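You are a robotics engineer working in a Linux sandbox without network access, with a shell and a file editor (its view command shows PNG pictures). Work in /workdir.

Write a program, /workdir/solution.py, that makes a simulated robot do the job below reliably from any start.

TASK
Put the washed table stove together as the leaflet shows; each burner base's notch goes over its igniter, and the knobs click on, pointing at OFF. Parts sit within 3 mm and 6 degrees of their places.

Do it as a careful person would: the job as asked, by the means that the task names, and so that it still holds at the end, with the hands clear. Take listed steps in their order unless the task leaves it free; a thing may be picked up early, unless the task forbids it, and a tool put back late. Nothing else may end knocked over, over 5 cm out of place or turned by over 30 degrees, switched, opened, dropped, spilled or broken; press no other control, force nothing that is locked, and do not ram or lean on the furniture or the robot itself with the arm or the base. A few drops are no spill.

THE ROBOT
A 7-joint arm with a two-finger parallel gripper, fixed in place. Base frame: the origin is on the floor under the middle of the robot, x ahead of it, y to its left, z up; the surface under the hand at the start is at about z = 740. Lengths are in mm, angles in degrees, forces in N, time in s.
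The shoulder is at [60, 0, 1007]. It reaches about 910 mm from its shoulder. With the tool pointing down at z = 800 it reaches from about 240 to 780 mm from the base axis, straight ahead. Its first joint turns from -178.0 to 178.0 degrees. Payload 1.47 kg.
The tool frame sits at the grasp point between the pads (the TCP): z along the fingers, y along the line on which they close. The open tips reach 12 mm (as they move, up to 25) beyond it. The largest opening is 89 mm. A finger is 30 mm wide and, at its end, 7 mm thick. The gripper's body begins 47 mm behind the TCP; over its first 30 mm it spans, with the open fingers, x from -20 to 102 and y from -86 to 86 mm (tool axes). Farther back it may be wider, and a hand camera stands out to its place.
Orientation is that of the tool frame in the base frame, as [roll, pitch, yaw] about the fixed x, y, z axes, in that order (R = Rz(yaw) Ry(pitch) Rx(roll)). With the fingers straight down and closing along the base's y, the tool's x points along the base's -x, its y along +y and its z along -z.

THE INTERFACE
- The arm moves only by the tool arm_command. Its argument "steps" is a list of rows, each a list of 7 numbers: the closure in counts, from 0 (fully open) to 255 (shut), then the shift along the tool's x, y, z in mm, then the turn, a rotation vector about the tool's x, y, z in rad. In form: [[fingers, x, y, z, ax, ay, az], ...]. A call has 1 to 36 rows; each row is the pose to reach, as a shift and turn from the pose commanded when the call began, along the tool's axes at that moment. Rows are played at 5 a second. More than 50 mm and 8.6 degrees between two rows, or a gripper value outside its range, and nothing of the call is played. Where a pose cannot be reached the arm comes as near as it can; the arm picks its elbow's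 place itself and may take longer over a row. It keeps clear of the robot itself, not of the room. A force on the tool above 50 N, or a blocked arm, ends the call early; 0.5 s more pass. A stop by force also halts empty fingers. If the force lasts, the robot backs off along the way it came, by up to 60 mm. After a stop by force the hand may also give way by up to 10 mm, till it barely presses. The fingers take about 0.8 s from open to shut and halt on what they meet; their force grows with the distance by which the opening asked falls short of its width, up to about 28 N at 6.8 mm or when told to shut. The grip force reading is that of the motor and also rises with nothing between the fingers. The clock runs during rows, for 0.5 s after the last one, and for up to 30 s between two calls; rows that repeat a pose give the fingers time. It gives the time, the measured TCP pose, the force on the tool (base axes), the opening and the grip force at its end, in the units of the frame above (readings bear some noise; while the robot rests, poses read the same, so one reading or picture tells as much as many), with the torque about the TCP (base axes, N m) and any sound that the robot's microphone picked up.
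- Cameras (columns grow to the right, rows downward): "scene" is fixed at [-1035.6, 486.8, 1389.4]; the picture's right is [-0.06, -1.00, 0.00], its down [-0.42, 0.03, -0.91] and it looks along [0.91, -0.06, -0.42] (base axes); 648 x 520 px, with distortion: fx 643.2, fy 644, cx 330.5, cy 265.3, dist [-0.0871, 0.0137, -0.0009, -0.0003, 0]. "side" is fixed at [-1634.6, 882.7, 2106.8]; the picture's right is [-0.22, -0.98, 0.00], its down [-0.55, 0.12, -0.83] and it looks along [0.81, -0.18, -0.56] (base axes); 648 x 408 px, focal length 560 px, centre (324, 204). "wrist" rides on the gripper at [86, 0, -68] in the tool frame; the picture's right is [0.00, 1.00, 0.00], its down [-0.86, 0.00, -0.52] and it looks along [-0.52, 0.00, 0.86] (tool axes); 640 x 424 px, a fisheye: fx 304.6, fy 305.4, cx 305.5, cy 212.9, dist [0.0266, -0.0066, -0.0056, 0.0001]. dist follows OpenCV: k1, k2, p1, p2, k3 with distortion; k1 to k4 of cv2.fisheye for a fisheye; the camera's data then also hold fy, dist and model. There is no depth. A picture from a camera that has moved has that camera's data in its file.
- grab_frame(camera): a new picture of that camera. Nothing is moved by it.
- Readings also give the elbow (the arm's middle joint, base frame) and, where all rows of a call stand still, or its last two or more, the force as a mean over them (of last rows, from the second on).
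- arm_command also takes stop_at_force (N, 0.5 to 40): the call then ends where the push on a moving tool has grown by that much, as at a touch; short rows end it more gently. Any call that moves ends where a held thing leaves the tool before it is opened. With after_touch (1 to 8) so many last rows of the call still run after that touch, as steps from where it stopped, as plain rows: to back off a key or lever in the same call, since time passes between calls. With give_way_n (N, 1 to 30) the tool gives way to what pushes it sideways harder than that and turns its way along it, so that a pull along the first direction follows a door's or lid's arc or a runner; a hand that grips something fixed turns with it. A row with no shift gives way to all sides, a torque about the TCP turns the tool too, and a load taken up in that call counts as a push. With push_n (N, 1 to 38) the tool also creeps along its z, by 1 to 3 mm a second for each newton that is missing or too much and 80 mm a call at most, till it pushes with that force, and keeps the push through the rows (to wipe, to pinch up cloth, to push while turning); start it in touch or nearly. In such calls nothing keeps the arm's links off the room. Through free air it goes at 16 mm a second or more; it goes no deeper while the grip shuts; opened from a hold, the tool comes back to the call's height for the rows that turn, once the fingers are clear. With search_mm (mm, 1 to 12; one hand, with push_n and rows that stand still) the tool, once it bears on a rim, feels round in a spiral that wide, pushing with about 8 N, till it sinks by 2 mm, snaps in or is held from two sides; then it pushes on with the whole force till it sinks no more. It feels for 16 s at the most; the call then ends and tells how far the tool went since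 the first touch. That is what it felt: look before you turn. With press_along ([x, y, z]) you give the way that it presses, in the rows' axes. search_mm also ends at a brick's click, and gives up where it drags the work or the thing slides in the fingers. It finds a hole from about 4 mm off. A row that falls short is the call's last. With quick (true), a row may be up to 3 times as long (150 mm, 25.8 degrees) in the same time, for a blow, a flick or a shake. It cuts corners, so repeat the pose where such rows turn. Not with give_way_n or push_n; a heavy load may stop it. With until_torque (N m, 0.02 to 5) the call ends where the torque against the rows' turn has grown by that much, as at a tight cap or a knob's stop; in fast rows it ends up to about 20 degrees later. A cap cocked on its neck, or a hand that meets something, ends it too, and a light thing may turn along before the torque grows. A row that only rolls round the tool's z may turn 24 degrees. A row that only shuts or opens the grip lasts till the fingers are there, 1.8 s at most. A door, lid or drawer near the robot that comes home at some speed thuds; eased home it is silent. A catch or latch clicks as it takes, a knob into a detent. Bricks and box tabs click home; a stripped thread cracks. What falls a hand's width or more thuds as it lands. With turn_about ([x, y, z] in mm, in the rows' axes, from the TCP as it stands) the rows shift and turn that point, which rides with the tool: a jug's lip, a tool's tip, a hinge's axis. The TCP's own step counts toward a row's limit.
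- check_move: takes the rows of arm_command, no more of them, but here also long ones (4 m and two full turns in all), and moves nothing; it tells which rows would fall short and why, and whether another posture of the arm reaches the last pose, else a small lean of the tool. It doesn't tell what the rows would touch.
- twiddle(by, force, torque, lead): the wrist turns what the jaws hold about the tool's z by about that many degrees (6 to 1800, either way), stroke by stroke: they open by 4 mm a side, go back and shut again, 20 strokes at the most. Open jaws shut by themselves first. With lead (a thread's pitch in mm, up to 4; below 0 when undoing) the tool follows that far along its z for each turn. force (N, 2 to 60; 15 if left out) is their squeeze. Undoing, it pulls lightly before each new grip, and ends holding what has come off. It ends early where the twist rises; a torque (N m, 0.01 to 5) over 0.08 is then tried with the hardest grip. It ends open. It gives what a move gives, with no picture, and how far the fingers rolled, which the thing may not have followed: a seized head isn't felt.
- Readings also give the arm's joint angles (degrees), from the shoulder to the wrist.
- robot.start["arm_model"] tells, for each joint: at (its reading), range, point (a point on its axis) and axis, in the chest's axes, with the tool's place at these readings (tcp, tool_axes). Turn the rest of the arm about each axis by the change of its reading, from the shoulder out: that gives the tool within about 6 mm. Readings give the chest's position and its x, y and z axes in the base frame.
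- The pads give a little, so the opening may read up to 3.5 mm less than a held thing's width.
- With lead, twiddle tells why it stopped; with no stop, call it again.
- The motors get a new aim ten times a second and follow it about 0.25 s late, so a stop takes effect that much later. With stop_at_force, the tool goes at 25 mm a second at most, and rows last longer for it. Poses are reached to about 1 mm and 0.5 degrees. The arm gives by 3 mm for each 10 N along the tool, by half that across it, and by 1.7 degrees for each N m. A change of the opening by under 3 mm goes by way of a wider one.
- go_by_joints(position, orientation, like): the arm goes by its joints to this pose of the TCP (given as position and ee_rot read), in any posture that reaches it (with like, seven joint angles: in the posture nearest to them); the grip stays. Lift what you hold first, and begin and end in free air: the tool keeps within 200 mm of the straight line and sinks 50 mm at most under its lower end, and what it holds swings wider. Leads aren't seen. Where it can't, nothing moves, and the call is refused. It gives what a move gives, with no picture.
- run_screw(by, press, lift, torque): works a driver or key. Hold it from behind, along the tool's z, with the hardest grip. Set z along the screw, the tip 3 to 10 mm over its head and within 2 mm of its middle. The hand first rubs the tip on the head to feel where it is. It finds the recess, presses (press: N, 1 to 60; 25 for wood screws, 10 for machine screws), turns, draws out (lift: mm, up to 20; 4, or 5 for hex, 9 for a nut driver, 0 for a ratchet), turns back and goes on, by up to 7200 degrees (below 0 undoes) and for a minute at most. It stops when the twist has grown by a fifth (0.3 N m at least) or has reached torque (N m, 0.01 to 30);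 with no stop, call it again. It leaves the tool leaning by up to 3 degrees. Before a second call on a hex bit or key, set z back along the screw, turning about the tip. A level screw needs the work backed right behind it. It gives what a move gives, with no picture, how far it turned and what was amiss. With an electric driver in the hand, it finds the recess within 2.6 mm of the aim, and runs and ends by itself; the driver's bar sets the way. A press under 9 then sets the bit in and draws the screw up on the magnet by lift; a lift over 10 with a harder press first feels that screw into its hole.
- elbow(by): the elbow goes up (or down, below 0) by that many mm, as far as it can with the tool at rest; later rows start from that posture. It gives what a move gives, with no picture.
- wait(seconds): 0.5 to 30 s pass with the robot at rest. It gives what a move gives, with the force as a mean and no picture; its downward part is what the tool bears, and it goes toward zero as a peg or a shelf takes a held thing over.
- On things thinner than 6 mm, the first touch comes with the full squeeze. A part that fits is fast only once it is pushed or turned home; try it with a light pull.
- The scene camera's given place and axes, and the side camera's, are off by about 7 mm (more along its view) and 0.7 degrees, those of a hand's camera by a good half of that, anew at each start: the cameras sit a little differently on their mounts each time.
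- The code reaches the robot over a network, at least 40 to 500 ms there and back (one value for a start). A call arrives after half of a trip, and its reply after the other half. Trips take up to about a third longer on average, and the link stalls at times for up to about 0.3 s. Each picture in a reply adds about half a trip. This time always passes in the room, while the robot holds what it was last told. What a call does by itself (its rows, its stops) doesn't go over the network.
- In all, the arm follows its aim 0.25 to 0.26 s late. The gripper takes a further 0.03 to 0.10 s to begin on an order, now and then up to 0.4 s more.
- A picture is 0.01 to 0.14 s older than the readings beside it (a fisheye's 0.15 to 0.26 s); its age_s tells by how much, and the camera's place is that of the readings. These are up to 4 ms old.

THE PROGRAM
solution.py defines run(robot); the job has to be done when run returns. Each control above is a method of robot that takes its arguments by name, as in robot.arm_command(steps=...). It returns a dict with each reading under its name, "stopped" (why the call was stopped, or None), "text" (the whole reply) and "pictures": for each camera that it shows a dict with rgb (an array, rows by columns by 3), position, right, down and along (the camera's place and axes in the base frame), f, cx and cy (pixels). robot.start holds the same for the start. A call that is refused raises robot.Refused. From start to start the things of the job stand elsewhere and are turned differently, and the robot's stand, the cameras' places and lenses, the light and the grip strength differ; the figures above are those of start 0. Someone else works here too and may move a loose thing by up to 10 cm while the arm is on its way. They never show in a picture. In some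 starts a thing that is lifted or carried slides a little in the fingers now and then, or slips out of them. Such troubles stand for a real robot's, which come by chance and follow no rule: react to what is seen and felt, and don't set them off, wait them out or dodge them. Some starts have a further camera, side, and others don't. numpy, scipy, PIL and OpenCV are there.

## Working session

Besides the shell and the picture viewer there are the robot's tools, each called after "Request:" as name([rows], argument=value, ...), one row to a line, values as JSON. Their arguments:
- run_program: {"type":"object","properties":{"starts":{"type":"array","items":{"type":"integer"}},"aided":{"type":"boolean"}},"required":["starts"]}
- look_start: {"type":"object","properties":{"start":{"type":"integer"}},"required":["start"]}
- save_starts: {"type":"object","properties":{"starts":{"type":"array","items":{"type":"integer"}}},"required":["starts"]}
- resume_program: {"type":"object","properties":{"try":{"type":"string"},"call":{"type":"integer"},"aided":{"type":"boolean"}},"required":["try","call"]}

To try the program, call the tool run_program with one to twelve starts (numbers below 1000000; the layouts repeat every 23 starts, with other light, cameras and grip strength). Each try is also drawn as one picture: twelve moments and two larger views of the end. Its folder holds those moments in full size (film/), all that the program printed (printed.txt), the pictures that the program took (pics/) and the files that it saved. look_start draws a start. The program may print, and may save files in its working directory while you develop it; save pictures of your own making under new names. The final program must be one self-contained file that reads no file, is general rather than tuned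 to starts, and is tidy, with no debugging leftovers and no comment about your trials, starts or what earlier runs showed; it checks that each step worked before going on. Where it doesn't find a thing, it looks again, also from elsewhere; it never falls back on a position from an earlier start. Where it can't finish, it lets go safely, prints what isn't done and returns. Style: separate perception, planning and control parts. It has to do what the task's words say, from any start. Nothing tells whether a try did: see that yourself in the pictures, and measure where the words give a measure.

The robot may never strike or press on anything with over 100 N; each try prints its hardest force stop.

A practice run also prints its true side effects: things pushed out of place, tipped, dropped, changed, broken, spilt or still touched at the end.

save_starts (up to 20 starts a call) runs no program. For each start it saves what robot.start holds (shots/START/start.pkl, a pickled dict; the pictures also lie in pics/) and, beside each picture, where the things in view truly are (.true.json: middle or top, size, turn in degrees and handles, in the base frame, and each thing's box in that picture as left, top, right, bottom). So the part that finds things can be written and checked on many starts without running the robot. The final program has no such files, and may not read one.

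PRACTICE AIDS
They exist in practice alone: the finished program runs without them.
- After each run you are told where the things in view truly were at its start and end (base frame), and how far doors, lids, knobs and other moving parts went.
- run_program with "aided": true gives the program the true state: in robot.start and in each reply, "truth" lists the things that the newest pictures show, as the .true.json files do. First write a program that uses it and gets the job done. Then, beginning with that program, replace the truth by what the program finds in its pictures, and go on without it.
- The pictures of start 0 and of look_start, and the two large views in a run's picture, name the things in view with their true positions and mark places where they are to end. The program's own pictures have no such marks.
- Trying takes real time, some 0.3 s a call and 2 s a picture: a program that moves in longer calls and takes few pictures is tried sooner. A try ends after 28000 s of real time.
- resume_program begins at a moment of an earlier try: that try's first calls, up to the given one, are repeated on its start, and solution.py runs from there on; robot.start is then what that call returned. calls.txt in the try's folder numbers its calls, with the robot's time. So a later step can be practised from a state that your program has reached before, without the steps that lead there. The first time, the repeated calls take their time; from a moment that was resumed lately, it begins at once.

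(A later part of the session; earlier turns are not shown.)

```bash
cd /workdir; cat src/e_job.py; cat dev/hook.py
```

```text
# ======================================================================================
# The job
# ======================================================================================

STEPS = [(kind, side) for kinds in ((PAN, PAN), (LARGE_BASE, SMALL_BASE), (LARGE_RING, SMALL_RING),
                                    (LARGE_CAP, SMALL_CAP), (GRATE, GRATE), (KNOB, KNOB))
         for side, kind in enumerate(kinds)]


def name_of(kind, side):
    return f"the {('left', 'right')[side]} {kind.name}"


@dataclass(eq=False)
class Hold:
    """A part in the fingers."""
    part: Part
    grasp: Grasp
    hand: np.ndarray    # the tool's pose in the part's frame, as last seen
    width: float        # the opening that was read on gripping it


class Job:
    SEARCH_HEIGHT = TABLE_GUESS + 345
    SURVEY = ((390, -90), (380, 130), (0, -170), (-380, 100), (-390, -90))
    WIDER_SURVEY = ((-300, -170), (-300, 0), (-330, 200), (-520, 120), (-520, -120), (-130, -190), (130, -190),
                    (300, -170), (520, -120), (520, 120), (330, 200), (300, 0), (0, 130))
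    ATTEMPTS = 10

    def __init__(self, robot):
        self.arm = Arm(robot)
        self.scene = self.planner = self.hold = None

    # ---- getting about -----------------------------------------------------------------

    def look(self):
        view = self.arm.look()
        view.scene = self.scene
        return view

    def travel(self, goal, opening=None):
        arm, hold = self.arm, self.hold
        load = (hold.part, inverse(hold.hand)) if hold else None
        waypoints = self.planner.route(arm.aim, goal, max(arm.opening, opening or 0), load)
        if waypoints is None:
            raise Trouble("no clear way was found")
        if opening:
            arm.set_opening(opening)
        arm.follow(waypoints, rest=2)
        arm.lift_elbow()

    def look_from(self, pose):
        """The view from a pose, or None if there is no such pose or no getting there."""
        if pose is None:
            return None
        try:
            self.travel(pose, FULL_OPENING)
        except Trouble as trouble:
            log(' NOVIEW', trouble) #DBG
            self.back_off()
            return None
        return self.look()

    def look_down_on(self, target, distance, yaw=None, aslant=False):
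        return self.look_from(self.planner.overhead(target, distance, yaw, aslant))

    def back_off(self):
        """Draws the empty hand back if it is close to something."""
        arm = self.arm
        if Room(self.scene).gap(arm.aim, FULL_OPENING) < 12 or arm.aim[2, 3] < self.scene.top + 20:
            with suppress(Trouble):
                arm.follow([backed(arm.aim, 30)], step=10)

    # ---- the stove ---------------------------------------------------------------------

    def find_stove(self):
        """Looks round from high above the table until the stove is seen."""
        arm = self.arm
        first = float(np.clip(arm.reach.azimuth(arm.tool[:3, 3]), -50, 50))
        if arm.tool[2, 3] < self.SEARCH_HEIGHT - 20:
            with suppress(Trouble):
                arm.follow([moved_to(arm.tool, (*arm.tool[:2, 3], self.SEARCH_HEIGHT))])
        for distance, lean, azimuths in ((450, 10, (-50, -25, 0, 25, 50)), (530, 10, (-80, -40, 0, 40, 80)),
                                         (380, 0, (-60, -30, 0, 30, 60))):
            for azimuth in sorted(azimuths, key=lambda a: abs(a - first)):
                point = arm.reach.shoulder + distance * radial(azimuth)
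                with suppress(Trouble):
                    arm.swing_to(tool_pose((*point[:2], self.SEARCH_HEIGHT), azimuth, lean))
                stove = find_bare_stove(arm.look())
                if stove is not None:
                    return stove
        raise Stuck("the stove was not found")

    def measure_stove(self):
        """Views the stove from several sides, to place it and to correct the camera's mount."""
        scene, views = self.scene, []
        for x, turn, lean, distance in ((0, 0, 18, 250), (-30, 115, 0, 215), (-20, 60, -22, 205),
                                        (20, -60, -22, 205), (30, -115, 0, 215), (0, -60, 25, 220)):
            choices = [(scene.back + turn + more, lean * less, 8) for less in (1, 0.6, 0) for more in (0, 20, -20)]
            views.append(self.look_from(self.planner.viewpoint(scene.at(x, -50), distance, choices)))
        views = [view for view in views if view]
        if len(views) < 3:
            return False
        self.arm.match_readings(views)
        fit = calibrate(scene.stove, views)
        scene.stove, scene.white = fit.pose, white_balance(fit.pose, views)
        log('stove', scene.stove[:3, 3], scene.back, fit.support) #DBG
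        return fit.support > 0.5

    def check_stove(self):
        """Makes sure that the stove still stands where it did, or follows it; tells whether it has moved."""
        scene = self.scene
        for distance, turn, aslant in ((210, 0, True), (240, 0, False), (300, 45, True)):
            view = self.look_down_on(scene.at(0, -90), distance, scene.back + turn, aslant)
            pose = find_stove_again(scene, view) if view else None
            if pose is not None:
                moved = max(apart(pose @ shift(x), scene.stove @ shift(x)) for x in BURNER_X) > 1.8
                if moved:
                    scene.move_stove(pose)
                return moved
        raise Trouble("the stove was not seen where it stood")

    # ---- finding the next part ---------------------------------------------------------

    def note_parts(self, found, wanted=None, closer=False):
        """Adds to the loose parts. Those of the wanted kind, or seen from closer by, oust older ones."""
        scene = self.scene
        ousting = [part for part in found if closer or part.kind is wanted]
        old = [part for part in scene.loose if not any(overlap(part, other) for other in ousting)]
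        scene.parts = [part for part in scene.parts if part.side is not None] + distinct(old + found)

    def survey(self, spots, distance, wanted=None, aslant=False):
        """Looks down on these spots of the stove's frame, or only until a part of the wanted kind shows."""
        for x, y in spots:
            view = self.look_down_on(self.scene.at(x, y, -STOVE_HEIGHT), distance, aslant=aslant)
            found = parts_on_table(self.scene, view) if view else []
            self.note_parts(found, wanted)
            if any(part.kind is wanted for part in found):
                return

    def search_round(self, kind, point):
        """Looks for a part that is not where it was, round that place."""
        scene = self.scene
        out = self.arm.reach.azimuth(point)
        for distance, yaw, aslant in ((290, out, False), (270, out + 90, True), (270, out - 90, True)):
            view = self.look_down_on(point, distance, yaw, aslant)
            if view:
                found = parts_on_table(scene, view, point, 150 + kind.radius)
                if scene.over_stove(point, 40):
                    found += parts_on_stove(scene, view, kind)
                self.note_parts(found, kind)
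                log(' round', [(p.kind.name, round(p.support, 2), dev_err(p)) for p in found if p.kind is kind]) #DBG
                if any(part.kind is kind for part in found):
                    return

    def search_everywhere(self, kind, aslant):
        scene = self.scene
        log(' EVERYWHERE') #DBG
        for x, turn in itertools.product(BURNER_X, (-45, 45)):
            view = self.look_down_on(scene.at(x, -30), 230, scene.back + turn, aslant)
            found = parts_on_stove(scene, view, kind) if view else []
            if found:
                return self.note_parts(found, kind)
        self.survey(self.SURVEY + self.WIDER_SURVEY, 280, kind, aslant)

    def confirm(self, part, seat):
        """Looks at a part from close by and notes its neighbours; gives the view that bears it out, or None."""
        scene, kind = self.scene, part.kind
        grasp = self.planner.grasp(part, seat)
        yaw = tilt_and_yaw(part.pose @ grasp.hand @ TOOL_DOWN)[1] if grasp else None
        for aslant in (False, True):
            view = self.look_down_on(part.middle, 130 + 0.8 * kind.radius, yaw, aslant)
            seen = refit(part, view, scene.white) if view else None
            if seen is None:
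                continue
            others = [other for other in parts_on_table(scene, view, seen.middle, 110 + kind.radius) if other.support > 0.6]
            log(' first', dev_err(seen), seen.support) #DBG
            if seen.support < 0.75 and any(overlap(other, seen) and other.support > seen.support + 0.15 for other in others):
                continue
            part.pose, part.support = seen.pose, seen.support
            scene.parts.remove(part)
            self.note_parts(others, closer=True)
            scene.parts = [other for other in scene.parts if other.side is not None or not overlap(other, part)] + [part]
            scene.boards = board_points(scene, [view], part.middle)
            return view
        scene.parts.remove(part)
        return None

    def locate(self, kind, side):
        """The nearest loose part of this kind, and a close view that shows it."""
        scene, seat = self.scene, place_of(self.scene, kind, side)
        wide_searches, missed = [False, True], []

        def misses(part):
            return sum(apart(part.pose, pose) < 15 for pose in missed)

        while len(missed) < 8:
            scene.parts = [part for part in scene.parts if part.side is not None or part.kind is not kind or misses(part) < 2]
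            parts = [part for part in scene.loose if part.kind is kind]
            if parts:
                part = min(parts, key=lambda part: apart(part.pose, seat) + 1000 * (misses(part) + (part.support < 0.65)))
                view = self.confirm(part, seat)
                if view:
                    return part, view
                log(' gone', dev_err(part)) #DBG
                missed.append(part.pose)
                self.search_round(kind, part.middle)
            elif wide_searches:
                self.search_everywhere(kind, aslant=wide_searches.pop(0))
            else:
                break
        raise Stuck(f"{name_of(kind, side)} was not found")

    # ---- taking it ---------------------------------------------------------------------

    def approach(self, part, side, first):
        """Brings the open fingers over the part and gives the grasp, once a second view bears it out."""
        scene, planner = self.scene, self.planner
        part.pose = fit_resting(scene, part, [first]).pose
        views = [first]
        for _ in range(3):
            planned, grasp = part.pose, planner.grasp(part, seat_of(scene, part.kind, side))
            if grasp is None:
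                raise Trouble("no grasp is in reach and clear")
            self.travel(backed(planned @ grasp.hand, planner.APPROACH), grasp.opening)
            views.append(self.look())
            fit = fit_resting(scene, part, views)
            log(' second', dev_err(Part(part.kind, fit.pose)), fit.support, fit.seen, 'z', fit.pose[2, 3] - scene.table, 'cost', grasp.cost, grasp.play, 'wind', self.arm.reach.wind(planned @ grasp.hand)) #DBG
            if fit.support < 0.45:
                raise Trouble("it is no longer where it was")
            part.pose = fit.pose
            change = inverse(planned) @ part.pose
            if np.linalg.norm(change[:3, 3]) < 2.5 and np.linalg.norm(turn_vector(change)) < 4:
                break
        return grasp

    def take(self, part, grasp):
        arm = self.arm
        goal = part.pose @ grasp.hand
        arm.follow([backed(goal, self.planner.APPROACH), backed(goal, 26)], step=12, rest=0)
        if arm.probe(goal, 5, 3.5) and (inverse(goal) @ arm.tool)[2, 3] < -2.5:
            raise Trouble("the fingers met something")
        arm.grip(0)
        log(' shut', arm.opening, (inverse(goal) @ arm.tool)[:3, 3], arm.force) #DBG
        if abs(arm.opening - grasp.width) > 3.2:
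            arm.grip(max(grasp.opening, arm.opening + 6))
            raise Trouble("the fingers did not close on it")
        view = self.look()
        self.hold = Hold(part, grasp, hand_after_closing(part.kind, view, inverse(part.pose) @ view.tool), arm.opening)
        arm.follow([raised(arm.aim, part.kind.lead_in + 12)], step=8, rest=0)
        self.check_hold()

    def is_holding(self):
        return self.hold is not None and self.arm.opening > 1.2 and abs(self.arm.opening - self.hold.width) < 3

    def check_hold(self):
        if not self.is_holding():
            raise Trouble("it has slipped out")

    def review_hold(self):
        self.check_hold()
        self.hold.hand = hand_after_carrying(self.hold.part.kind, self.look(), self.hold.hand)

    # ---- setting it down ---------------------------------------------------------------

    def height_over(self, seat):
        self.check_hold()
        return (inverse(seat) @ self.arm.tool @ inverse(self.hold.hand))[2, 3]

    def ease_in(self, seat):
        """Works a part that has stopped on a rim down onto its seat; tells whether it got there."""
        arm = self.arm
        for radius in (1.5, 1.5, 2.5):
            if self.height_over(seat) > 1.4:
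                arm.wiggle_in(radius, 3)
                log(' wiggled', (inverse(seat) @ arm.tool @ inverse(self.hold.hand))[:3, 3]) #DBG
        if self.height_over(seat) > 2.2:
            arm.feel_in(4, 9)
        return self.height_over(seat) < 2.2

    def click_on(self, seat, snaps):
        """Pushes a knob onto its stem; it is on if it has clicked, or if it resists a light pull."""
        arm = self.arm
        if self.height_over(seat) > 3:
            arm.wiggle_in(1.2, 3)
            log(' wiggled', (inverse(seat) @ arm.tool @ inverse(self.hold.hand))[:3, 3], dev_sound(arm)) #DBG
        if arm.snaps == snaps:
            arm.feel_in(3.5, 18)
        if arm.snaps > snaps:
            return True
        return self.height_over(seat) < 2.2 and arm.probe(raised(arm.aim, 5), 5, 0.5)

    def lower_onto(self, seat):
        """Lowers the held part by touch; tells whether it is home."""
        arm, kind = self.arm, self.hold.part.kind
        goal, snaps = seat @ self.hold.hand, arm.snaps
        arm.follow([raised(goal, kind.lead_in + 4)], step=8, rest=0)
        arm.probe(raised(goal, -3), 3, 1.1)
        log(' down', (inverse(seat) @ arm.tool @ inverse(self.hold.hand))[:3, 3], arm.force, dev_sound(arm)) #DBG
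        return self.click_on(seat, snaps) if kind is KNOB else self.ease_in(seat)

    def centre(self, place):
        """Slides a seated part, and with it those below, to the middle of the play that they have."""
        arm = self.arm
        off = place[:3, 3] - (arm.aim @ inverse(self.hold.hand))[:3, 3]
        if np.linalg.norm(off[:2]) > 0.7:
            arm.probe(shift(off[0], off[1], 0.3) @ arm.aim, 6, 0.6)
            log(' centred', off) #DBG

    def let_go(self):
        arm, hold = self.arm, self.hold
        hold.part.pose = arm.tool @ inverse(hold.hand)
        self.hold = None
        arm.grip(hold.grasp.opening)
        arm.follow([backed(arm.aim, self.planner.APPROACH)], step=10, rest=2)

    def set_down(self, side):
        """Carries the held part to its seat and leaves it there; tells whether it was felt to be home."""
        arm, scene, hold = self.arm, self.scene, self.hold
        kind = hold.part.kind
        seat = self.planner.landing(kind, seat_of(scene, kind, side), hold.grasp, hold.grasp.hand, Room(scene, hold.part))[1]
        if seat is None:
            raise Trouble("there is no room to set it down")
        hover = kind.lead_in + 15
        self.travel(raised(seat @ hold.hand, hover))
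        for again in (True, True, False):
            self.review_hold()
            home = self.lower_onto(seat)
            if home or not again:
                break
            arm.follow([raised(arm.aim, hover - self.height_over(seat))], step=5, rest=2)
        if home and kind.family in ("base", "ring", "cap"):
            self.centre(place_of(scene, kind, side))
        self.let_go()
        return home

    # ---- checking ----------------------------------------------------------------------

    def inspect(self, part, side, views):
        """Views a part that should be in its place, from more sides if need be; tells whether it is."""
        kind, place, start = part.kind, place_of(self.scene, part.kind, side), part.pose
        spread = (3, 3, 3, 4, 4, 5 if kind.period else 0.01)
        yaw = tilt_and_yaw(self.arm.aim @ TOOL_DOWN)[1]
        more = (self.look_down_on(part.middle, 125 + 0.8 * kind.radius, yaw + turn, aslant)
                for turn, aslant in ((0, False), (60, True), (-60, True), (120, True), (-120, False)))
        good = []
        for view in itertools.chain(views, more):
            if view and fit_part(kind, start, [view], spread).support > 0.55:
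                good.append(view)
                if len(good) >= 2:
                    fit = fit_part(kind, start, good, spread)
                    part.pose = fit.pose
                    log(' check', is_seated(kind, fit.pose, place), (inverse(place) @ fit.pose)[:3, 3], tilt_of(fit.pose), wrap(tilt_and_yaw(inverse(place) @ fit.pose)[1], kind.period or 1e-3), fit.support, dev_err(Part(kind, fit.pose))) #DBG
                    if is_seated(kind, fit.pose, place):
                        return True
                    if len(good) >= 3:
                        break
        return False

    def audit(self):
        """Looks over the parts that lie on top; those that are out of place count as loose again."""
        scene = self.scene
        for side in (0, 1):
            stack = [scene.fitted(family, side) for family in ("cap", "ring", "base", "pan")]
            for part in filter(None, (next(filter(None, stack), None), scene.fitted("grate", side))):
                log('-- audit', part.kind.name, side) #DBG
                if not self.inspect(part, side, []):
                    print(f"On looking again, {name_of(part.kind, side)} is not in its place.")
                    part.side = None

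    # ---- getting out of trouble --------------------------------------------------------

    def put_back(self):
        """Sets the held part down where it came from, or else on whatever is below it."""
        arm, hold = self.arm, self.hold
        origin = hold.part.pose @ hold.hand
        try:
            if apart(arm.aim, origin) > 6:
                arm.follow([raised(arm.aim, 20)], step=8)
                self.travel(raised(origin, 30))
            arm.probe(raised(origin, -3), 4, 2)
        except Trouble:
            with suppress(Trouble):
                arm.probe(raised(arm.aim, self.scene.table - (arm.aim @ inverse(hold.hand))[2, 3]), 4, 3)
        self.let_go()

    def note_fall(self):
        """Takes a part that has slipped out to lie below the hand, until it is looked for."""
        arm, scene, hold = self.arm, self.scene, self.hold
        pose = arm.tool @ inverse(hold.hand)
        log(' lost at', apply(inverse(scene.stove), pose[:3, 3]), 'from', apply(inverse(scene.stove), hold.part.pose[:3, 3])) #DBG
        floor = scene.top if scene.over_stove(pose[:3, 3]) else scene.table + 4
        hold.part.pose = level_pose((*pose[:2, 3], floor), tilt_and_yaw(pose)[1])
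        self.hold = None
        arm.grip(hold.grasp.opening)

    def free_hand(self):
        """Leaves the hand empty and clear of things."""
        with suppress(Trouble):
            if self.hold:
                self.arm.grip(0)
                self.put_back() if self.is_holding() else self.note_fall()
        self.back_off()

    def withdraw(self):
        arm = self.arm
        self.free_hand()
        point = self.scene.at(0, -40, 170)
        try:
            self.travel(tool_pose(point, arm.reach.azimuth(point) + np.clip(arm.reach.wind(arm.aim), -90, 90)), FULL_OPENING)
        except Trouble:
            with suppress(Trouble):
                arm.follow([raised(arm.aim, max(0.0, point[2] - arm.aim[2, 3]))])

    # ---- the steps ---------------------------------------------------------------------

    def begin(self):
        for _ in range(3):
            self.scene = Scene(self.find_stove())
            self.planner = Planner(self.arm.reach, self.scene)
            if self.measure_stove():
                return self.survey(self.SURVEY, 330)
        raise Stuck("the stove could not be measured")

    def put(self, kind, side):
        part, view = self.locate(kind, side)
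        self.take(part, self.approach(part, side, view))
        home = self.set_down(side)
        seated = self.inspect(part, side, [self.look()])
        # A knob that has clicked is fast, and must not be pulled off for another try.
        done = home if kind is KNOB else seated
        if done:
            part.side = side
        # A pan sits as flat beside its burner as round it, so there the stove is checked as well.
        if (kind is PAN or not seated) and self.check_stove():
            self.audit()
        if not done:
            raise Trouble("it is not seated")

    def steps_left(self):
        return [(kind, side) for kind, side in STEPS if not (self.scene and self.scene.fitted(kind.family, side))]

    def assemble(self):
        attempts = Counter()
        while self.steps_left():
            step = self.steps_left()[0]
            attempts[step] += 1
            if attempts[step] > self.ATTEMPTS:
                raise Stuck(f"{name_of(*step)} could not be put in place")
            log('==', step[0].name, step[1], self.arm.reading['time_s'], len(self.scene.parts)) #DBG
            try:
                self.put(*step)
                if not self.steps_left():
                    self.check_stove()
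                    self.audit()
            except Trouble as trouble:
                print(f"Trouble with {name_of(*step)}: {trouble}.")
                log(' TROUBLE', trouble) #DBG
                self.free_hand()


def run(robot):
    job = Job(robot)
    try:
        job.begin()
        job.assemble()
    except Stuck as reason:
        print(f"Giving up: {reason}.")
    if job.scene:
        job.withdraw()
    left = job.steps_left()
    print("Not done: " + ", ".join(name_of(*step) for step in left) + "." if left else "The stove is put together.")

import pickle as _pk, time as _tm
np.set_printoptions(suppress=True,linewidth=200,precision=2)
_N=[0]; _TRUTH=[None]
def dev_save(v,pic):
    v.n=_N[0]; _pk.dump(dict(pic=pic,tool=v.tool,reading=v.reading,opening=v.opening,mount=v.mount.copy(),truth=_TRUTH[0]),open('v%03d.pkl'%_N[0],'wb')); _N[0]+=1
class _Spy:
    def __init__(s,r): s._r=r
    def __getattr__(s,k): return getattr(s._r,k)
    def grab_frame(s,**k):
        r=s._r.grab_frame(**k); _TRUTH[0]=r.get('truth'); return r
_oinit=Arm.__init__
Arm.__init__=lambda s,r:_oinit(s,_Spy(r))
_LOG=open('log.txt','w')
def log(*a):
    def f(x):
        if isinstance(x,(float,np.floating)): return '%.2f'%x
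        if isinstance(x,(np.ndarray,list,tuple)):
            try: return '['+' '.join('%.1f'%v if abs(v)>=1 else '%.2f'%v for v in np.ravel(x))+']'
            except Exception: return str(x)
        return str(x)
    _LOG.write('v%d '%(_N[0]-1)+' '.join(f(x) for x in a)+'\n'); _LOG.flush()
def dev_err(p):
    c=[t for t in _TRUTH[0] or [] if t['name']==p.kind.name]
    if not c: return 't%.1f'%tilt_of(p.pose)
    t=min(c,key=lambda t:np.linalg.norm(p.middle-t['centre'])); d=p.middle-t['centre']
    dy=wrap(tilt_and_yaw(p.pose)[1]-t['yaw']+{'base':90,'knob':-90}.get(p.kind.family,0),p.kind.period or 1e-3)
    return 'err(%.1f %.1f %.1f y%.0f t%.1f/%d)'%(*d,dy,tilt_of(p.pose),t['tilt'])
def dev_rel(tool,hand,fit):
    a=inverse(hand); b=inverse(tool)@fit.pose
    return 'rel(%.2f %.2f %.2f | %.1f %.1f %.1f s%.2f v%.2f)'%(*(b[:3,3]-a[:3,3]),*turn_vector(b@inverse(a)),fit.support,fit.seen)
def dev_sound(arm):
    r=arm.reading; return str({k:v for k,v in r.items() if k=='heard' and not k.startswith(('stopped','joints allow')) and k not in ('mean force','time_s','position','ee_rot','wrist_force','torque','grip_width','grasp_force','joint angles','elbow','chest position','chest axes','text','pictures','truth') and v})
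_CALLS=open('texts.txt','w')
_oplay=Arm._play
def _dplay(self,poses,**o):
    _oplay(self,poses,**o); r=self.reading
    _CALLS.write('v%d rows %d %s | %s\n'%(_N[0]-1,len(poses),o,' | '.join(l for l in r['text'].split('\n') if not l.startswith(('chest','joints allow','elbow','truth')))[:1100])); _CALLS.flush()
Arm._play=_dplay
_FITS=[]
def _rec(name):
    f=globals()[name]
    def g(*a,**k):
        r=f(*a,**k)
        import sys as _s
        if _s._getframe(1).f_code.co_name not in ('spot_parts',):
            vs=a[2] if name=='fit_part' else [a[1]]
            _FITS.append((name,a[0].name,[v.n for v in vs],a[1] if name=='fit_part' else a[2],r.pose)); _pk.dump(_FITS,open('fits.pkl','wb'))
        return r
    globals()[name]=g
_rec('fit_part'); _rec('fit_held')

Arm.force=property(lambda s: np.array(s.reading.get("mean force") or s.reading["wrist_force"], float))
```

```bash
cd /workdir; sed -n 1,380p src/b_percept.py
```

```text
# ======================================================================================
# Perception: pictures, outlines and their fit
# ======================================================================================

# An edge's tone is the change of red, green and blue that is expected across it, outward.
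ANY_TONE = (0.0, 0.0, 0.0)
OFF_STUD = (0.0, 0.0, 1.4)
OFF_BRASS = (-1.0, 0.0, 1.0)
OFF_DARK = (0.2, 0.8, 0.7)
OFF_LIGHT = (-0.6, -0.6, -0.5)


class View:
    """A picture of the wrist camera. `mount` is the shared correction of the camera's place."""

    def __init__(self, picture, tool, opening, mount):
        self.image = np.asarray(picture["rgb"], np.float32)
        u, _, v = np.linalg.svd(np.array([picture[k] for k in ("right", "down", "along")], float).T)
        self.given = shift(*picture["position"])
        self.given[:3, :3] = u @ v
        self.focal = np.array([picture["f"], picture.get("fy", picture["f"])], float)
        self.centre = np.array([picture["cx"], picture["cy"]], float)
        self.dist = np.array(picture.get("dist", np.zeros(4)), float)[:4]
        self.tool, self.opening, self.mount = tool, opening, mount
        self.clear = self._clear_of_fingers()
        self.scene = None

    @property
    def camera(self):
        return self.given @ self.mount

    @property
    def eye(self):
        return self.camera[:3, 3]

    def _bend(self, angle):
        a2, k = angle * angle, self.dist
        return angle * (1 + a2 * (k[0] + a2 * (k[1] + a2 * (k[2] + a2 * k[3]))))

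    def project(self, points):
        camera = self.camera
        local = (points - camera[:3, 3]) @ camera[:3, :3]
        off = np.hypot(local[..., 0], local[..., 1]) + 1e-9
        scale = self._bend(np.minimum(np.arctan2(off, local[..., 2]), 1.4)) / off
        return local[..., :2] * scale[..., None] * self.focal + self.centre

    def on_plane(self, pixels, z):
        """The points at the height z that these pixels show."""
        flat = (np.asarray(pixels, float) - self.centre) / self.focal
        angles = np.linspace(0, 1.4, 200)
        angle = np.interp(np.linalg.norm(flat, axis=-1), self._bend(angles), angles)[..., None]
        rays = np.concatenate([unit(flat) * np.sin(angle), np.cos(angle)], -1) @ self.camera[:3, :3].T
        return self.eye + rays * (z - self.eye[2]) / np.minimum(rays[..., 2:], -0.05)

    def _clear_of_fingers(self):
        mask = np.zeros(self.image.shape[:2], np.uint8)
        cv2.circle(mask, tuple(int(c) for c in self.centre), int(1.02 * self.focal[0]), 1, -1)
        mask[int(self.centre[1] + 0.6 * self.focal[1]):] = 0
        for box in finger_boxes(self.opening):
            hull = cv2.convexHull(self.project(apply(self.tool, box_corners(box))).round().astype(np.int32))
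            cv2.fillConvexPoly(mask, hull, 0)
        return cv2.erode(mask, np.ones((7, 7), np.uint8), borderValue=0)

    def colours(self, pixels, image=None, smooth=cv2.INTER_LINEAR):
        where = np.ascontiguousarray(pixels.reshape(-1, pixels.shape[-2], 2), np.float32)
        image = self.image if image is None else image
        return cv2.remap(image, where, None, smooth).reshape(pixels.shape[:-1] + image.shape[2:])

    def shows(self, pixels):
        return self.colours(pixels, self.clear, cv2.INTER_NEAREST) > 0

    def mm_per_pixel(self, point):
        return float(np.linalg.norm(point - self.eye) / self.focal[0])


def edges(points, along, outward, tone, across=0.0):
    """Rows of edge samples: the point, the edge's direction, the way out, the tone, and for
    the side of a wire or a stripe how far it is across to the other side."""
    columns = [np.broadcast_to(part, points.shape) for part in (points, along, outward, tone)]
    return np.hstack(columns + [np.full((len(points), 1), across)])


def circle(radius, z, tone, count=48, hole=False, gap=0.0):
    out = radial(np.linspace(gap, 360 - gap, count, endpoint=gap > 0))
    return edges(out * radius + z * Z, np.cross(Z, out), -out if hole else out, tone)


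def facing(samples, eye):
    """For each sample, the tangent of the angle by which the eye stands out over its side."""
    sight = eye - samples[:, :3]
    return (sight[:, :2] * samples[:, 6:8]).sum(1) / np.maximum(sight[:, 2], 1.0)


def drum(radius, foot, top, fillet, eye, tone, count=48, foot_fillet=0.0):
    """The silhouette of an upright cylinder with rounded edges."""
    samples = circle(radius, top, tone, count)
    slope = facing(samples, eye)
    angle, far = np.arctan(np.abs(slope)), slope <= 0
    inward = np.where(far, fillet, foot_fillet) * (1 - np.cos(angle))
    z = np.where(far, top - fillet * (1 - np.sin(angle)), foot + foot_fillet * (1 - np.sin(angle)))
    samples[:, :3] = samples[:, 6:9] * (radius - inward)[:, None] + Z * z[:, None]
    return samples


def line(start, end, outward, tone, count):
    start, end = np.array(start, float), np.array(end, float)
    steps = ((np.arange(count) + 0.5) / count)[:, None]
    return edges(start + (end - start) * steps, unit(end - start), outward, tone)


def wire(start, end, eye, count):
    axis = line(start, end, Z, OFF_DARK, count + 2)[1:-1]
    side = unit(np.cross(axis[:, 3:6], eye - axis[:, :3]))
    return np.vstack([edges(axis[:, :3] + way * WIRE, axis[:, 3:6], way, OFF_DARK, 2 * WIRE) for way in (side, -side)])


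def placed(samples, pose):
    turned = (samples[:, :9].reshape(-1, 3, 3) @ pose[:3, :3].T).reshape(-1, 9)
    turned[:, :3] += pose[:3, 3]
    return np.hstack([turned, samples[:, 9:]])


def pan_outline(kind, eye):
    outer = circle(kind.radius, kind.height, ANY_TONE)
    inner = circle(kind.radius - 2.2, kind.height + 0.2, ANY_TONE, hole=True)
    return np.vstack([circle(kind.bore, 2.1, ANY_TONE, 64, hole=True), outer, inner])


def base_outline(kind, eye):
    inner, outer = kind.radius - NOTCH_DEPTH, kind.radius - 1
    parts = [circle(kind.radius, BASE_BODY, ANY_TONE, 56, gap=14),
             circle(kind.bore, kind.height - 0.3, ANY_TONE, 32, hole=True),
             line((inner, -2.5, BASE_BODY), (inner, 2.5, BASE_BODY), X, ANY_TONE, 4)]
    for side in (-1, 1):
        y = side * NOTCH_HALF
        parts.append(line((inner + 1, y, BASE_BODY), (outer, y, BASE_BODY), -side * Y, ANY_TONE, 7))
    return np.vstack(parts)


def ring_outline(kind, eye):
    outer = circle(kind.radius, kind.height - 0.4, OFF_BRASS)
    inner = circle(kind.bore, kind.height - 0.4, OFF_BRASS, 40, hole=True)
    for samples in (outer, inner):
        samples[facing(samples, eye) > 0.05, 9:12] = ANY_TONE
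    foot = circle(kind.radius, 0.7, OFF_BRASS)
    return np.vstack([outer, inner, foot[facing(foot, eye) > 0.25]])


def cap_outline(kind, eye):
    rim = drum(kind.radius, CAP_SPIGOT, kind.height - 0.1, 1.5, eye, OFF_DARK, 72, 1.5)
    rim[facing(rim, eye) > 0.2, 9:12] = ANY_TONE
    return rim


def knob_outline(kind, eye):
    skirt = drum(kind.radius, 0.4, KNOB_SKIRT, 0.5, eye, OFF_DARK, 64)
    sight = eye - skirt[:, :3]
    hidden = np.zeros(len(skirt), bool)
    for z in np.linspace(KNOB_SKIRT, kind.height, 6):
        crossing = skirt[:, :3] + sight * ((z - skirt[:, 2]) / np.maximum(sight[:, 2], 1.0))[:, None]
        hidden |= (np.abs(crossing[:, :2]) < np.add(KNOB_BAR, 1.2)).all(1)
    top = KNOB_STRIPE
    return np.vstack([skirt[~hidden],
                      line((2, 1.55, top), (14, 1.55, top), Y, OFF_LIGHT, 10),
                      line((2, -1.55, top), (14, -1.55, top), -Y, OFF_LIGHT, 10),
                      line((1, -0.8, top), (1, 0.8, top), -X, OFF_LIGHT, 3),
                      line((15, -0.8, top), (15, 0.8, top), X, OFF_LIGHT, 3)])


def grate_outline(kind, eye):
    return np.vstack([wire(a, b, eye, count) for (a, b), count in zip(GRATE_WIRES, itertools.cycle((12, 0, 0, 6)))
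                      if count])


OUTLINES = {"pan": pan_outline, "base": base_outline, "ring": ring_outline, "cap": cap_outline,
            "knob": knob_outline, "grate": grate_outline}


def outline_of(kind):
    return lambda eye: OUTLINES[kind.family](kind, eye)


def burner_outline(side, eye):
    at = shift(BURNER_X[side])
    eye = eye - at[:3, 3]
    jet, pedestal = drum(JET_RADII[side], 5.2, 19.3, 1.5, eye, OFF_STUD, 32), drum(26.55, 0.4, 4.6, 1.2, eye, ANY_TONE, 32)
    return placed(np.vstack([jet, pedestal]), at)


def stem_outline(side, eye):
    at = shift(BURNER_X[side], STEM_Y)
    eye = eye - at[:3, 3]
    collar = drum(7.4, 0.0, 3.2, 0.8, eye, ANY_TONE, 16)
    return placed(np.vstack([drum(2.8, 3.0, 12.8, 0.8, eye, OFF_STUD, 16), collar[facing(collar, eye) > -0.15]]), at)


def bare_stove_outline(eye):
    return np.vstack([outline(side, eye) for side in (0, 1) for outline in (burner_outline, stem_outline)])


def stove_marks(scene):
    """The outline of what shows where the stove stands, now that parts cover some of it."""
    def marks(side, eye):
        at = shift(BURNER_X[side], STEM_Y, KNOB.seat) @ spin(Z * 90)
        yield placed(knob_outline(KNOB, apply(inverse(at), eye)), at) if scene.fitted("knob", side) else stem_outline(side, eye)
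        if not scene.fitted("base", side):
            yield burner_outline(side, eye)

    return lambda eye: np.vstack([samples for side in (0, 1) for samples in marks(side, eye)])


def match_edges(view, samples, reach):
    """Looks for each sample's edge along its normal in the picture, up to `reach` pixels off.

    Gives the pixel offsets, how these change as the points move, and which were seen and found."""
    points = samples[:, :3]
    pixels = view.project(points)
    slopes = np.stack([view.project(points + 0.1 * axis) - pixels for axis in (X, Y, Z)], -1) / 0.1
    tangents = unit(np.einsum("nij,nj->ni", slopes, samples[:, 3:6]))
    normals = tangents[:, ::-1] * (-1, 1)
    gains = np.einsum("ni,nij->nj", normals, slopes)
    signs = np.where((gains * samples[:, 6:9]).sum(1) < 0, -1.0, 1.0)[:, None]
    normals, gains = normals * signs, gains * signs

    steps = np.arange(-reach - 1.25, reach + 1.26, 0.25)
    tones, paired = samples[:, 9:12], samples[:, 12] > 0

    def change_at(middles):
        track = middles[:, None] + normals[:, None] * steps[:, None]
        profile = sum(view.colours(track + tangents[:, None] * along, smooth=cv2.INTER_CUBIC) for along in (-0.8, 0, 0.8)) / 3
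        return profile[:, 6:] - profile[:, :-6]

    change = change_at(pixels)
    strength = np.where(tones.any(1)[:, None], np.einsum("nsc,nc->ns", change, tones), np.linalg.norm(change, axis=2))
    if paired.any():
        opposite = -np.einsum("nsc,nc->ns", change_at(view.project(points - samples[:, 6:9] * samples[:, 12:])), tones)
        opposite = cv2.dilate(np.maximum(opposite, 0), np.ones((1, 5), np.uint8))
        strength[paired] = np.sqrt(np.maximum(strength, 0) * opposite)[paired]
    before, here, after = strength[:, :-2], strength[:, 1:-1], strength[:, 2:]
    steps = steps[4:-4]
    merit = np.sqrt(np.maximum(here, 0)) * ((here >= before) & (here > after) & (here > 9)) * np.exp(-0.7 * (steps / reach) ** 2)
    rows, best = np.arange(len(points)), merit.argmax(1)
    a, b, c = before[rows, best], here[rows, best], after[rows, best]
    offsets = steps[best] + 0.25 * np.clip(0.5 * (a - c) / np.minimum(a - 2 * b + c, -1e-6), -1, 1)
    seen = view.shows(pixels)
    if view.scene:
        seen &= ~view.scene.hides(points, view.eye)
    return offsets, gains, seen, seen & (merit[rows, best] > 0)


def twist_rows(points, gains, frame):
    """How the offsets change with a shift along, and a turn about, the axes of a frame."""
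    return np.hstack([gains @ frame[:3, :3], np.radians(np.cross(points - frame[:3, 3], gains) @ frame[:3, :3])])


def twist(vector):
    return shift(*vector[:3]) @ spin(vector[3:])


@dataclass
class Fit:
    pose: np.ndarray
    support: float      # share of the outline in sight that lies on edges, in the worst view
    seen: float         # share of the outline that is in sight, in the best view


EDGE_NOISE, VIEW_PLAY = 0.7, 0.15
COARSE, FINE = (7, 5, 3.5, 2.5, 1.8, 1.5), (3, 2, 1.5, 1.5)


def fit_outline(outline, start, views, spread, reaches=COARSE, frame=None, mount_spread=None):
    """Fits a pose to the edges in some views, each of which may be a little off by itself.

    `spread` tells how far the pose may be from `start`, as a shift along and a turn about the
    axes of `frame`. With `mount_spread` the camera's mount is corrected in the same fit."""
    frame = start if frame is None else frame
    inside = inverse(frame) @ start
    spread = np.r_[spread, mount_spread or np.ones(6), np.full(3 * len(views), VIEW_PLAY)]
    state = np.zeros(len(spread))
    pose, mount = start, views[0].mount.copy()

    def measure(index, reach):
        view, there = views[index], shift(*state[12 + 3 * index:15 + 3 * index]) @ pose
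        samples = placed(outline(apply(inverse(there), view.eye)), there)
        return (samples[:, :3],) + match_edges(view, samples, reach)

    for reach in reaches:
        rows, targets = [], []
        for index, view in enumerate(views):
            points, offsets, gains, _, found = measure(index, reach)
            block = np.zeros((len(points), len(spread)))
            block[:, :6] = twist_rows(points, gains, frame @ shift(*state[:3]))
            block[:, 12 + 3 * index:15 + 3 * index] = gains
            if mount_spread:
                block[:, 6:12] = -twist_rows(points, gains, view.camera)
            rows.append(block[found])
            targets.append(offsets[found])
        rows, targets = np.vstack(rows), np.concatenate(targets)
        step = np.zeros(len(spread))
        for scale in (0.7 * reach, 0.45 * reach, 0.3 * reach, 0.3 * reach):
            weights = 1 / (1 + ((targets - rows @ step) / scale) ** 2) ** 1.5 / max(EDGE_NOISE, 0.4 * reach) ** 2
            step = np.linalg.solve(rows.T @ (rows * weights[:, None]) + np.diag(spread ** -2),
                                   rows.T @ (weights * targets) - state / spread ** 2)
        state += step
        pose = frame @ twist(state[:6]) @ inside
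        if mount_spread:
            views[0].mount[:] = mount @ twist(state[6:12])

    supports, shares = [], []
    for index in range(len(views)):
        _, offsets, _, seen, found = measure(index, 1.5)
        shares.append(seen.mean())
        if seen.sum() >= 12:
            supports.append((found & (np.abs(offsets) < 1.0)).sum() / seen.sum())
    return Fit(pose, min(supports, default=0.0), max(shares))


# ======================================================================================
# Perception: finding the stove
# ======================================================================================


def brassiness(colours, white=(1.0, 1.0, 1.0)):
    red, green, blue = np.moveaxis(colours / white, -1, 0)
    return (np.minimum(red, 1.5 * green) - blue) / (red + 12)


def brass_spots(view):
    """The pixels at the middle of small patches that are much yellower than what is round them."""
    yellow = cv2.GaussianBlur(brassiness(view.image).astype(np.float32), (0, 0), 0.7)
    peaks = cv2.morphologyEx(yellow, cv2.MORPH_TOPHAT, np.ones((45, 45), np.uint8))
    _, _, stats, middles = cv2.connectedComponentsWithStats(((peaks > 0.22) & (view.clear > 0)).astype(np.uint8))
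    return middles[1:][stats[1:, cv2.CC_STAT_AREA] >= 4]


def stove_guesses(view, top):
    """Poses that put both jets and at least one knob stem on brass spots, the best first."""
    spots = brass_spots(view)
    jets, stems = view.on_plane(spots, top + 14), view.on_plane(spots, top + 8)
    guesses = []
    for i, j in itertools.permutations(range(len(spots)), 2):
        span = jets[j] - jets[i]
        if abs(np.linalg.norm(span) / (BURNER_X[1] - BURNER_X[0]) - 1) < 0.1:
            pose = level_pose((jets[i] + jets[j]) / 2 - 14 * Z, bearing(span))
            misses = [np.linalg.norm(stems - apply(pose, (x, STEM_Y, 8)), axis=1).min() for x in BURNER_X]
            if min(misses) < 15:
                guesses.append((np.minimum(misses, 20).sum(), pose))
    return [pose for _, pose in sorted(guesses, key=lambda guess: guess[0])]


def find_bare_stove(view):
    guesses = stove_guesses(view, TABLE_GUESS + STOVE_HEIGHT)[:6]
    fits = [fit_outline(bare_stove_outline, pose, [view], (8, 8, 12, 0.5, 0.5, 4), FINE) for pose in guesses]
    fits = [fit for fit in fits if fit.support > 0.6 and fit.seen > 0.7]
    return max(fits, key=lambda fit: fit.support).pose if fits else None


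def find_stove_again(scene, view):
    """The stove where it was, or else where a pair of knob stems nearby shows it; or None."""
    guesses = [scene.stove]
    for a, b in itertools.permutations(view.on_plane(brass_spots(view), scene.top + 8), 2):
        if abs(np.linalg.norm(b - a) - (BURNER_X[1] - BURNER_X[0])) < 5:
            guesses.append(level_pose((a + b) / 2 - 8 * Z, bearing(b - a)) @ shift(y=-STEM_Y))
    for guess in guesses:
        if apart(guess, scene.stove) < 110 and abs(wrap(bearing(guess[:3, 1]) - scene.back)) < 45:
            fit = fit_outline(stove_marks(scene), guess, [view], (4, 4, 0.02, 0.02, 0.02, 2), (4,) + FINE)
            log(' marks', (inverse(scene.stove) @ fit.pose)[:3, 3], wrap(bearing(fit.pose[:3, 1]) - scene.back), fit.support, fit.seen) #DBG
            if fit.support > 0.55 and fit.seen > 0.7:
                return fit.pose
    return None


def calibrate(stove, views):
    """Corrects the camera's mount from several views of the bare stove, and gives the stove's fit."""
    mount = views[0].mount
    stove = level_pose(stove[:3, 3], bearing(stove[:3, 0]))
    studs = np.array([(x, y, z) for x in BURNER_X for y, z in ((0, 12), (STEM_Y, 8))])
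    spots = [brass_spots(view) for view in views]
    spread = np.array((10, 10, 10, 0.02, 0.02, 3, 5, 5, 5, 0.7, 0.7, 0.7))
```

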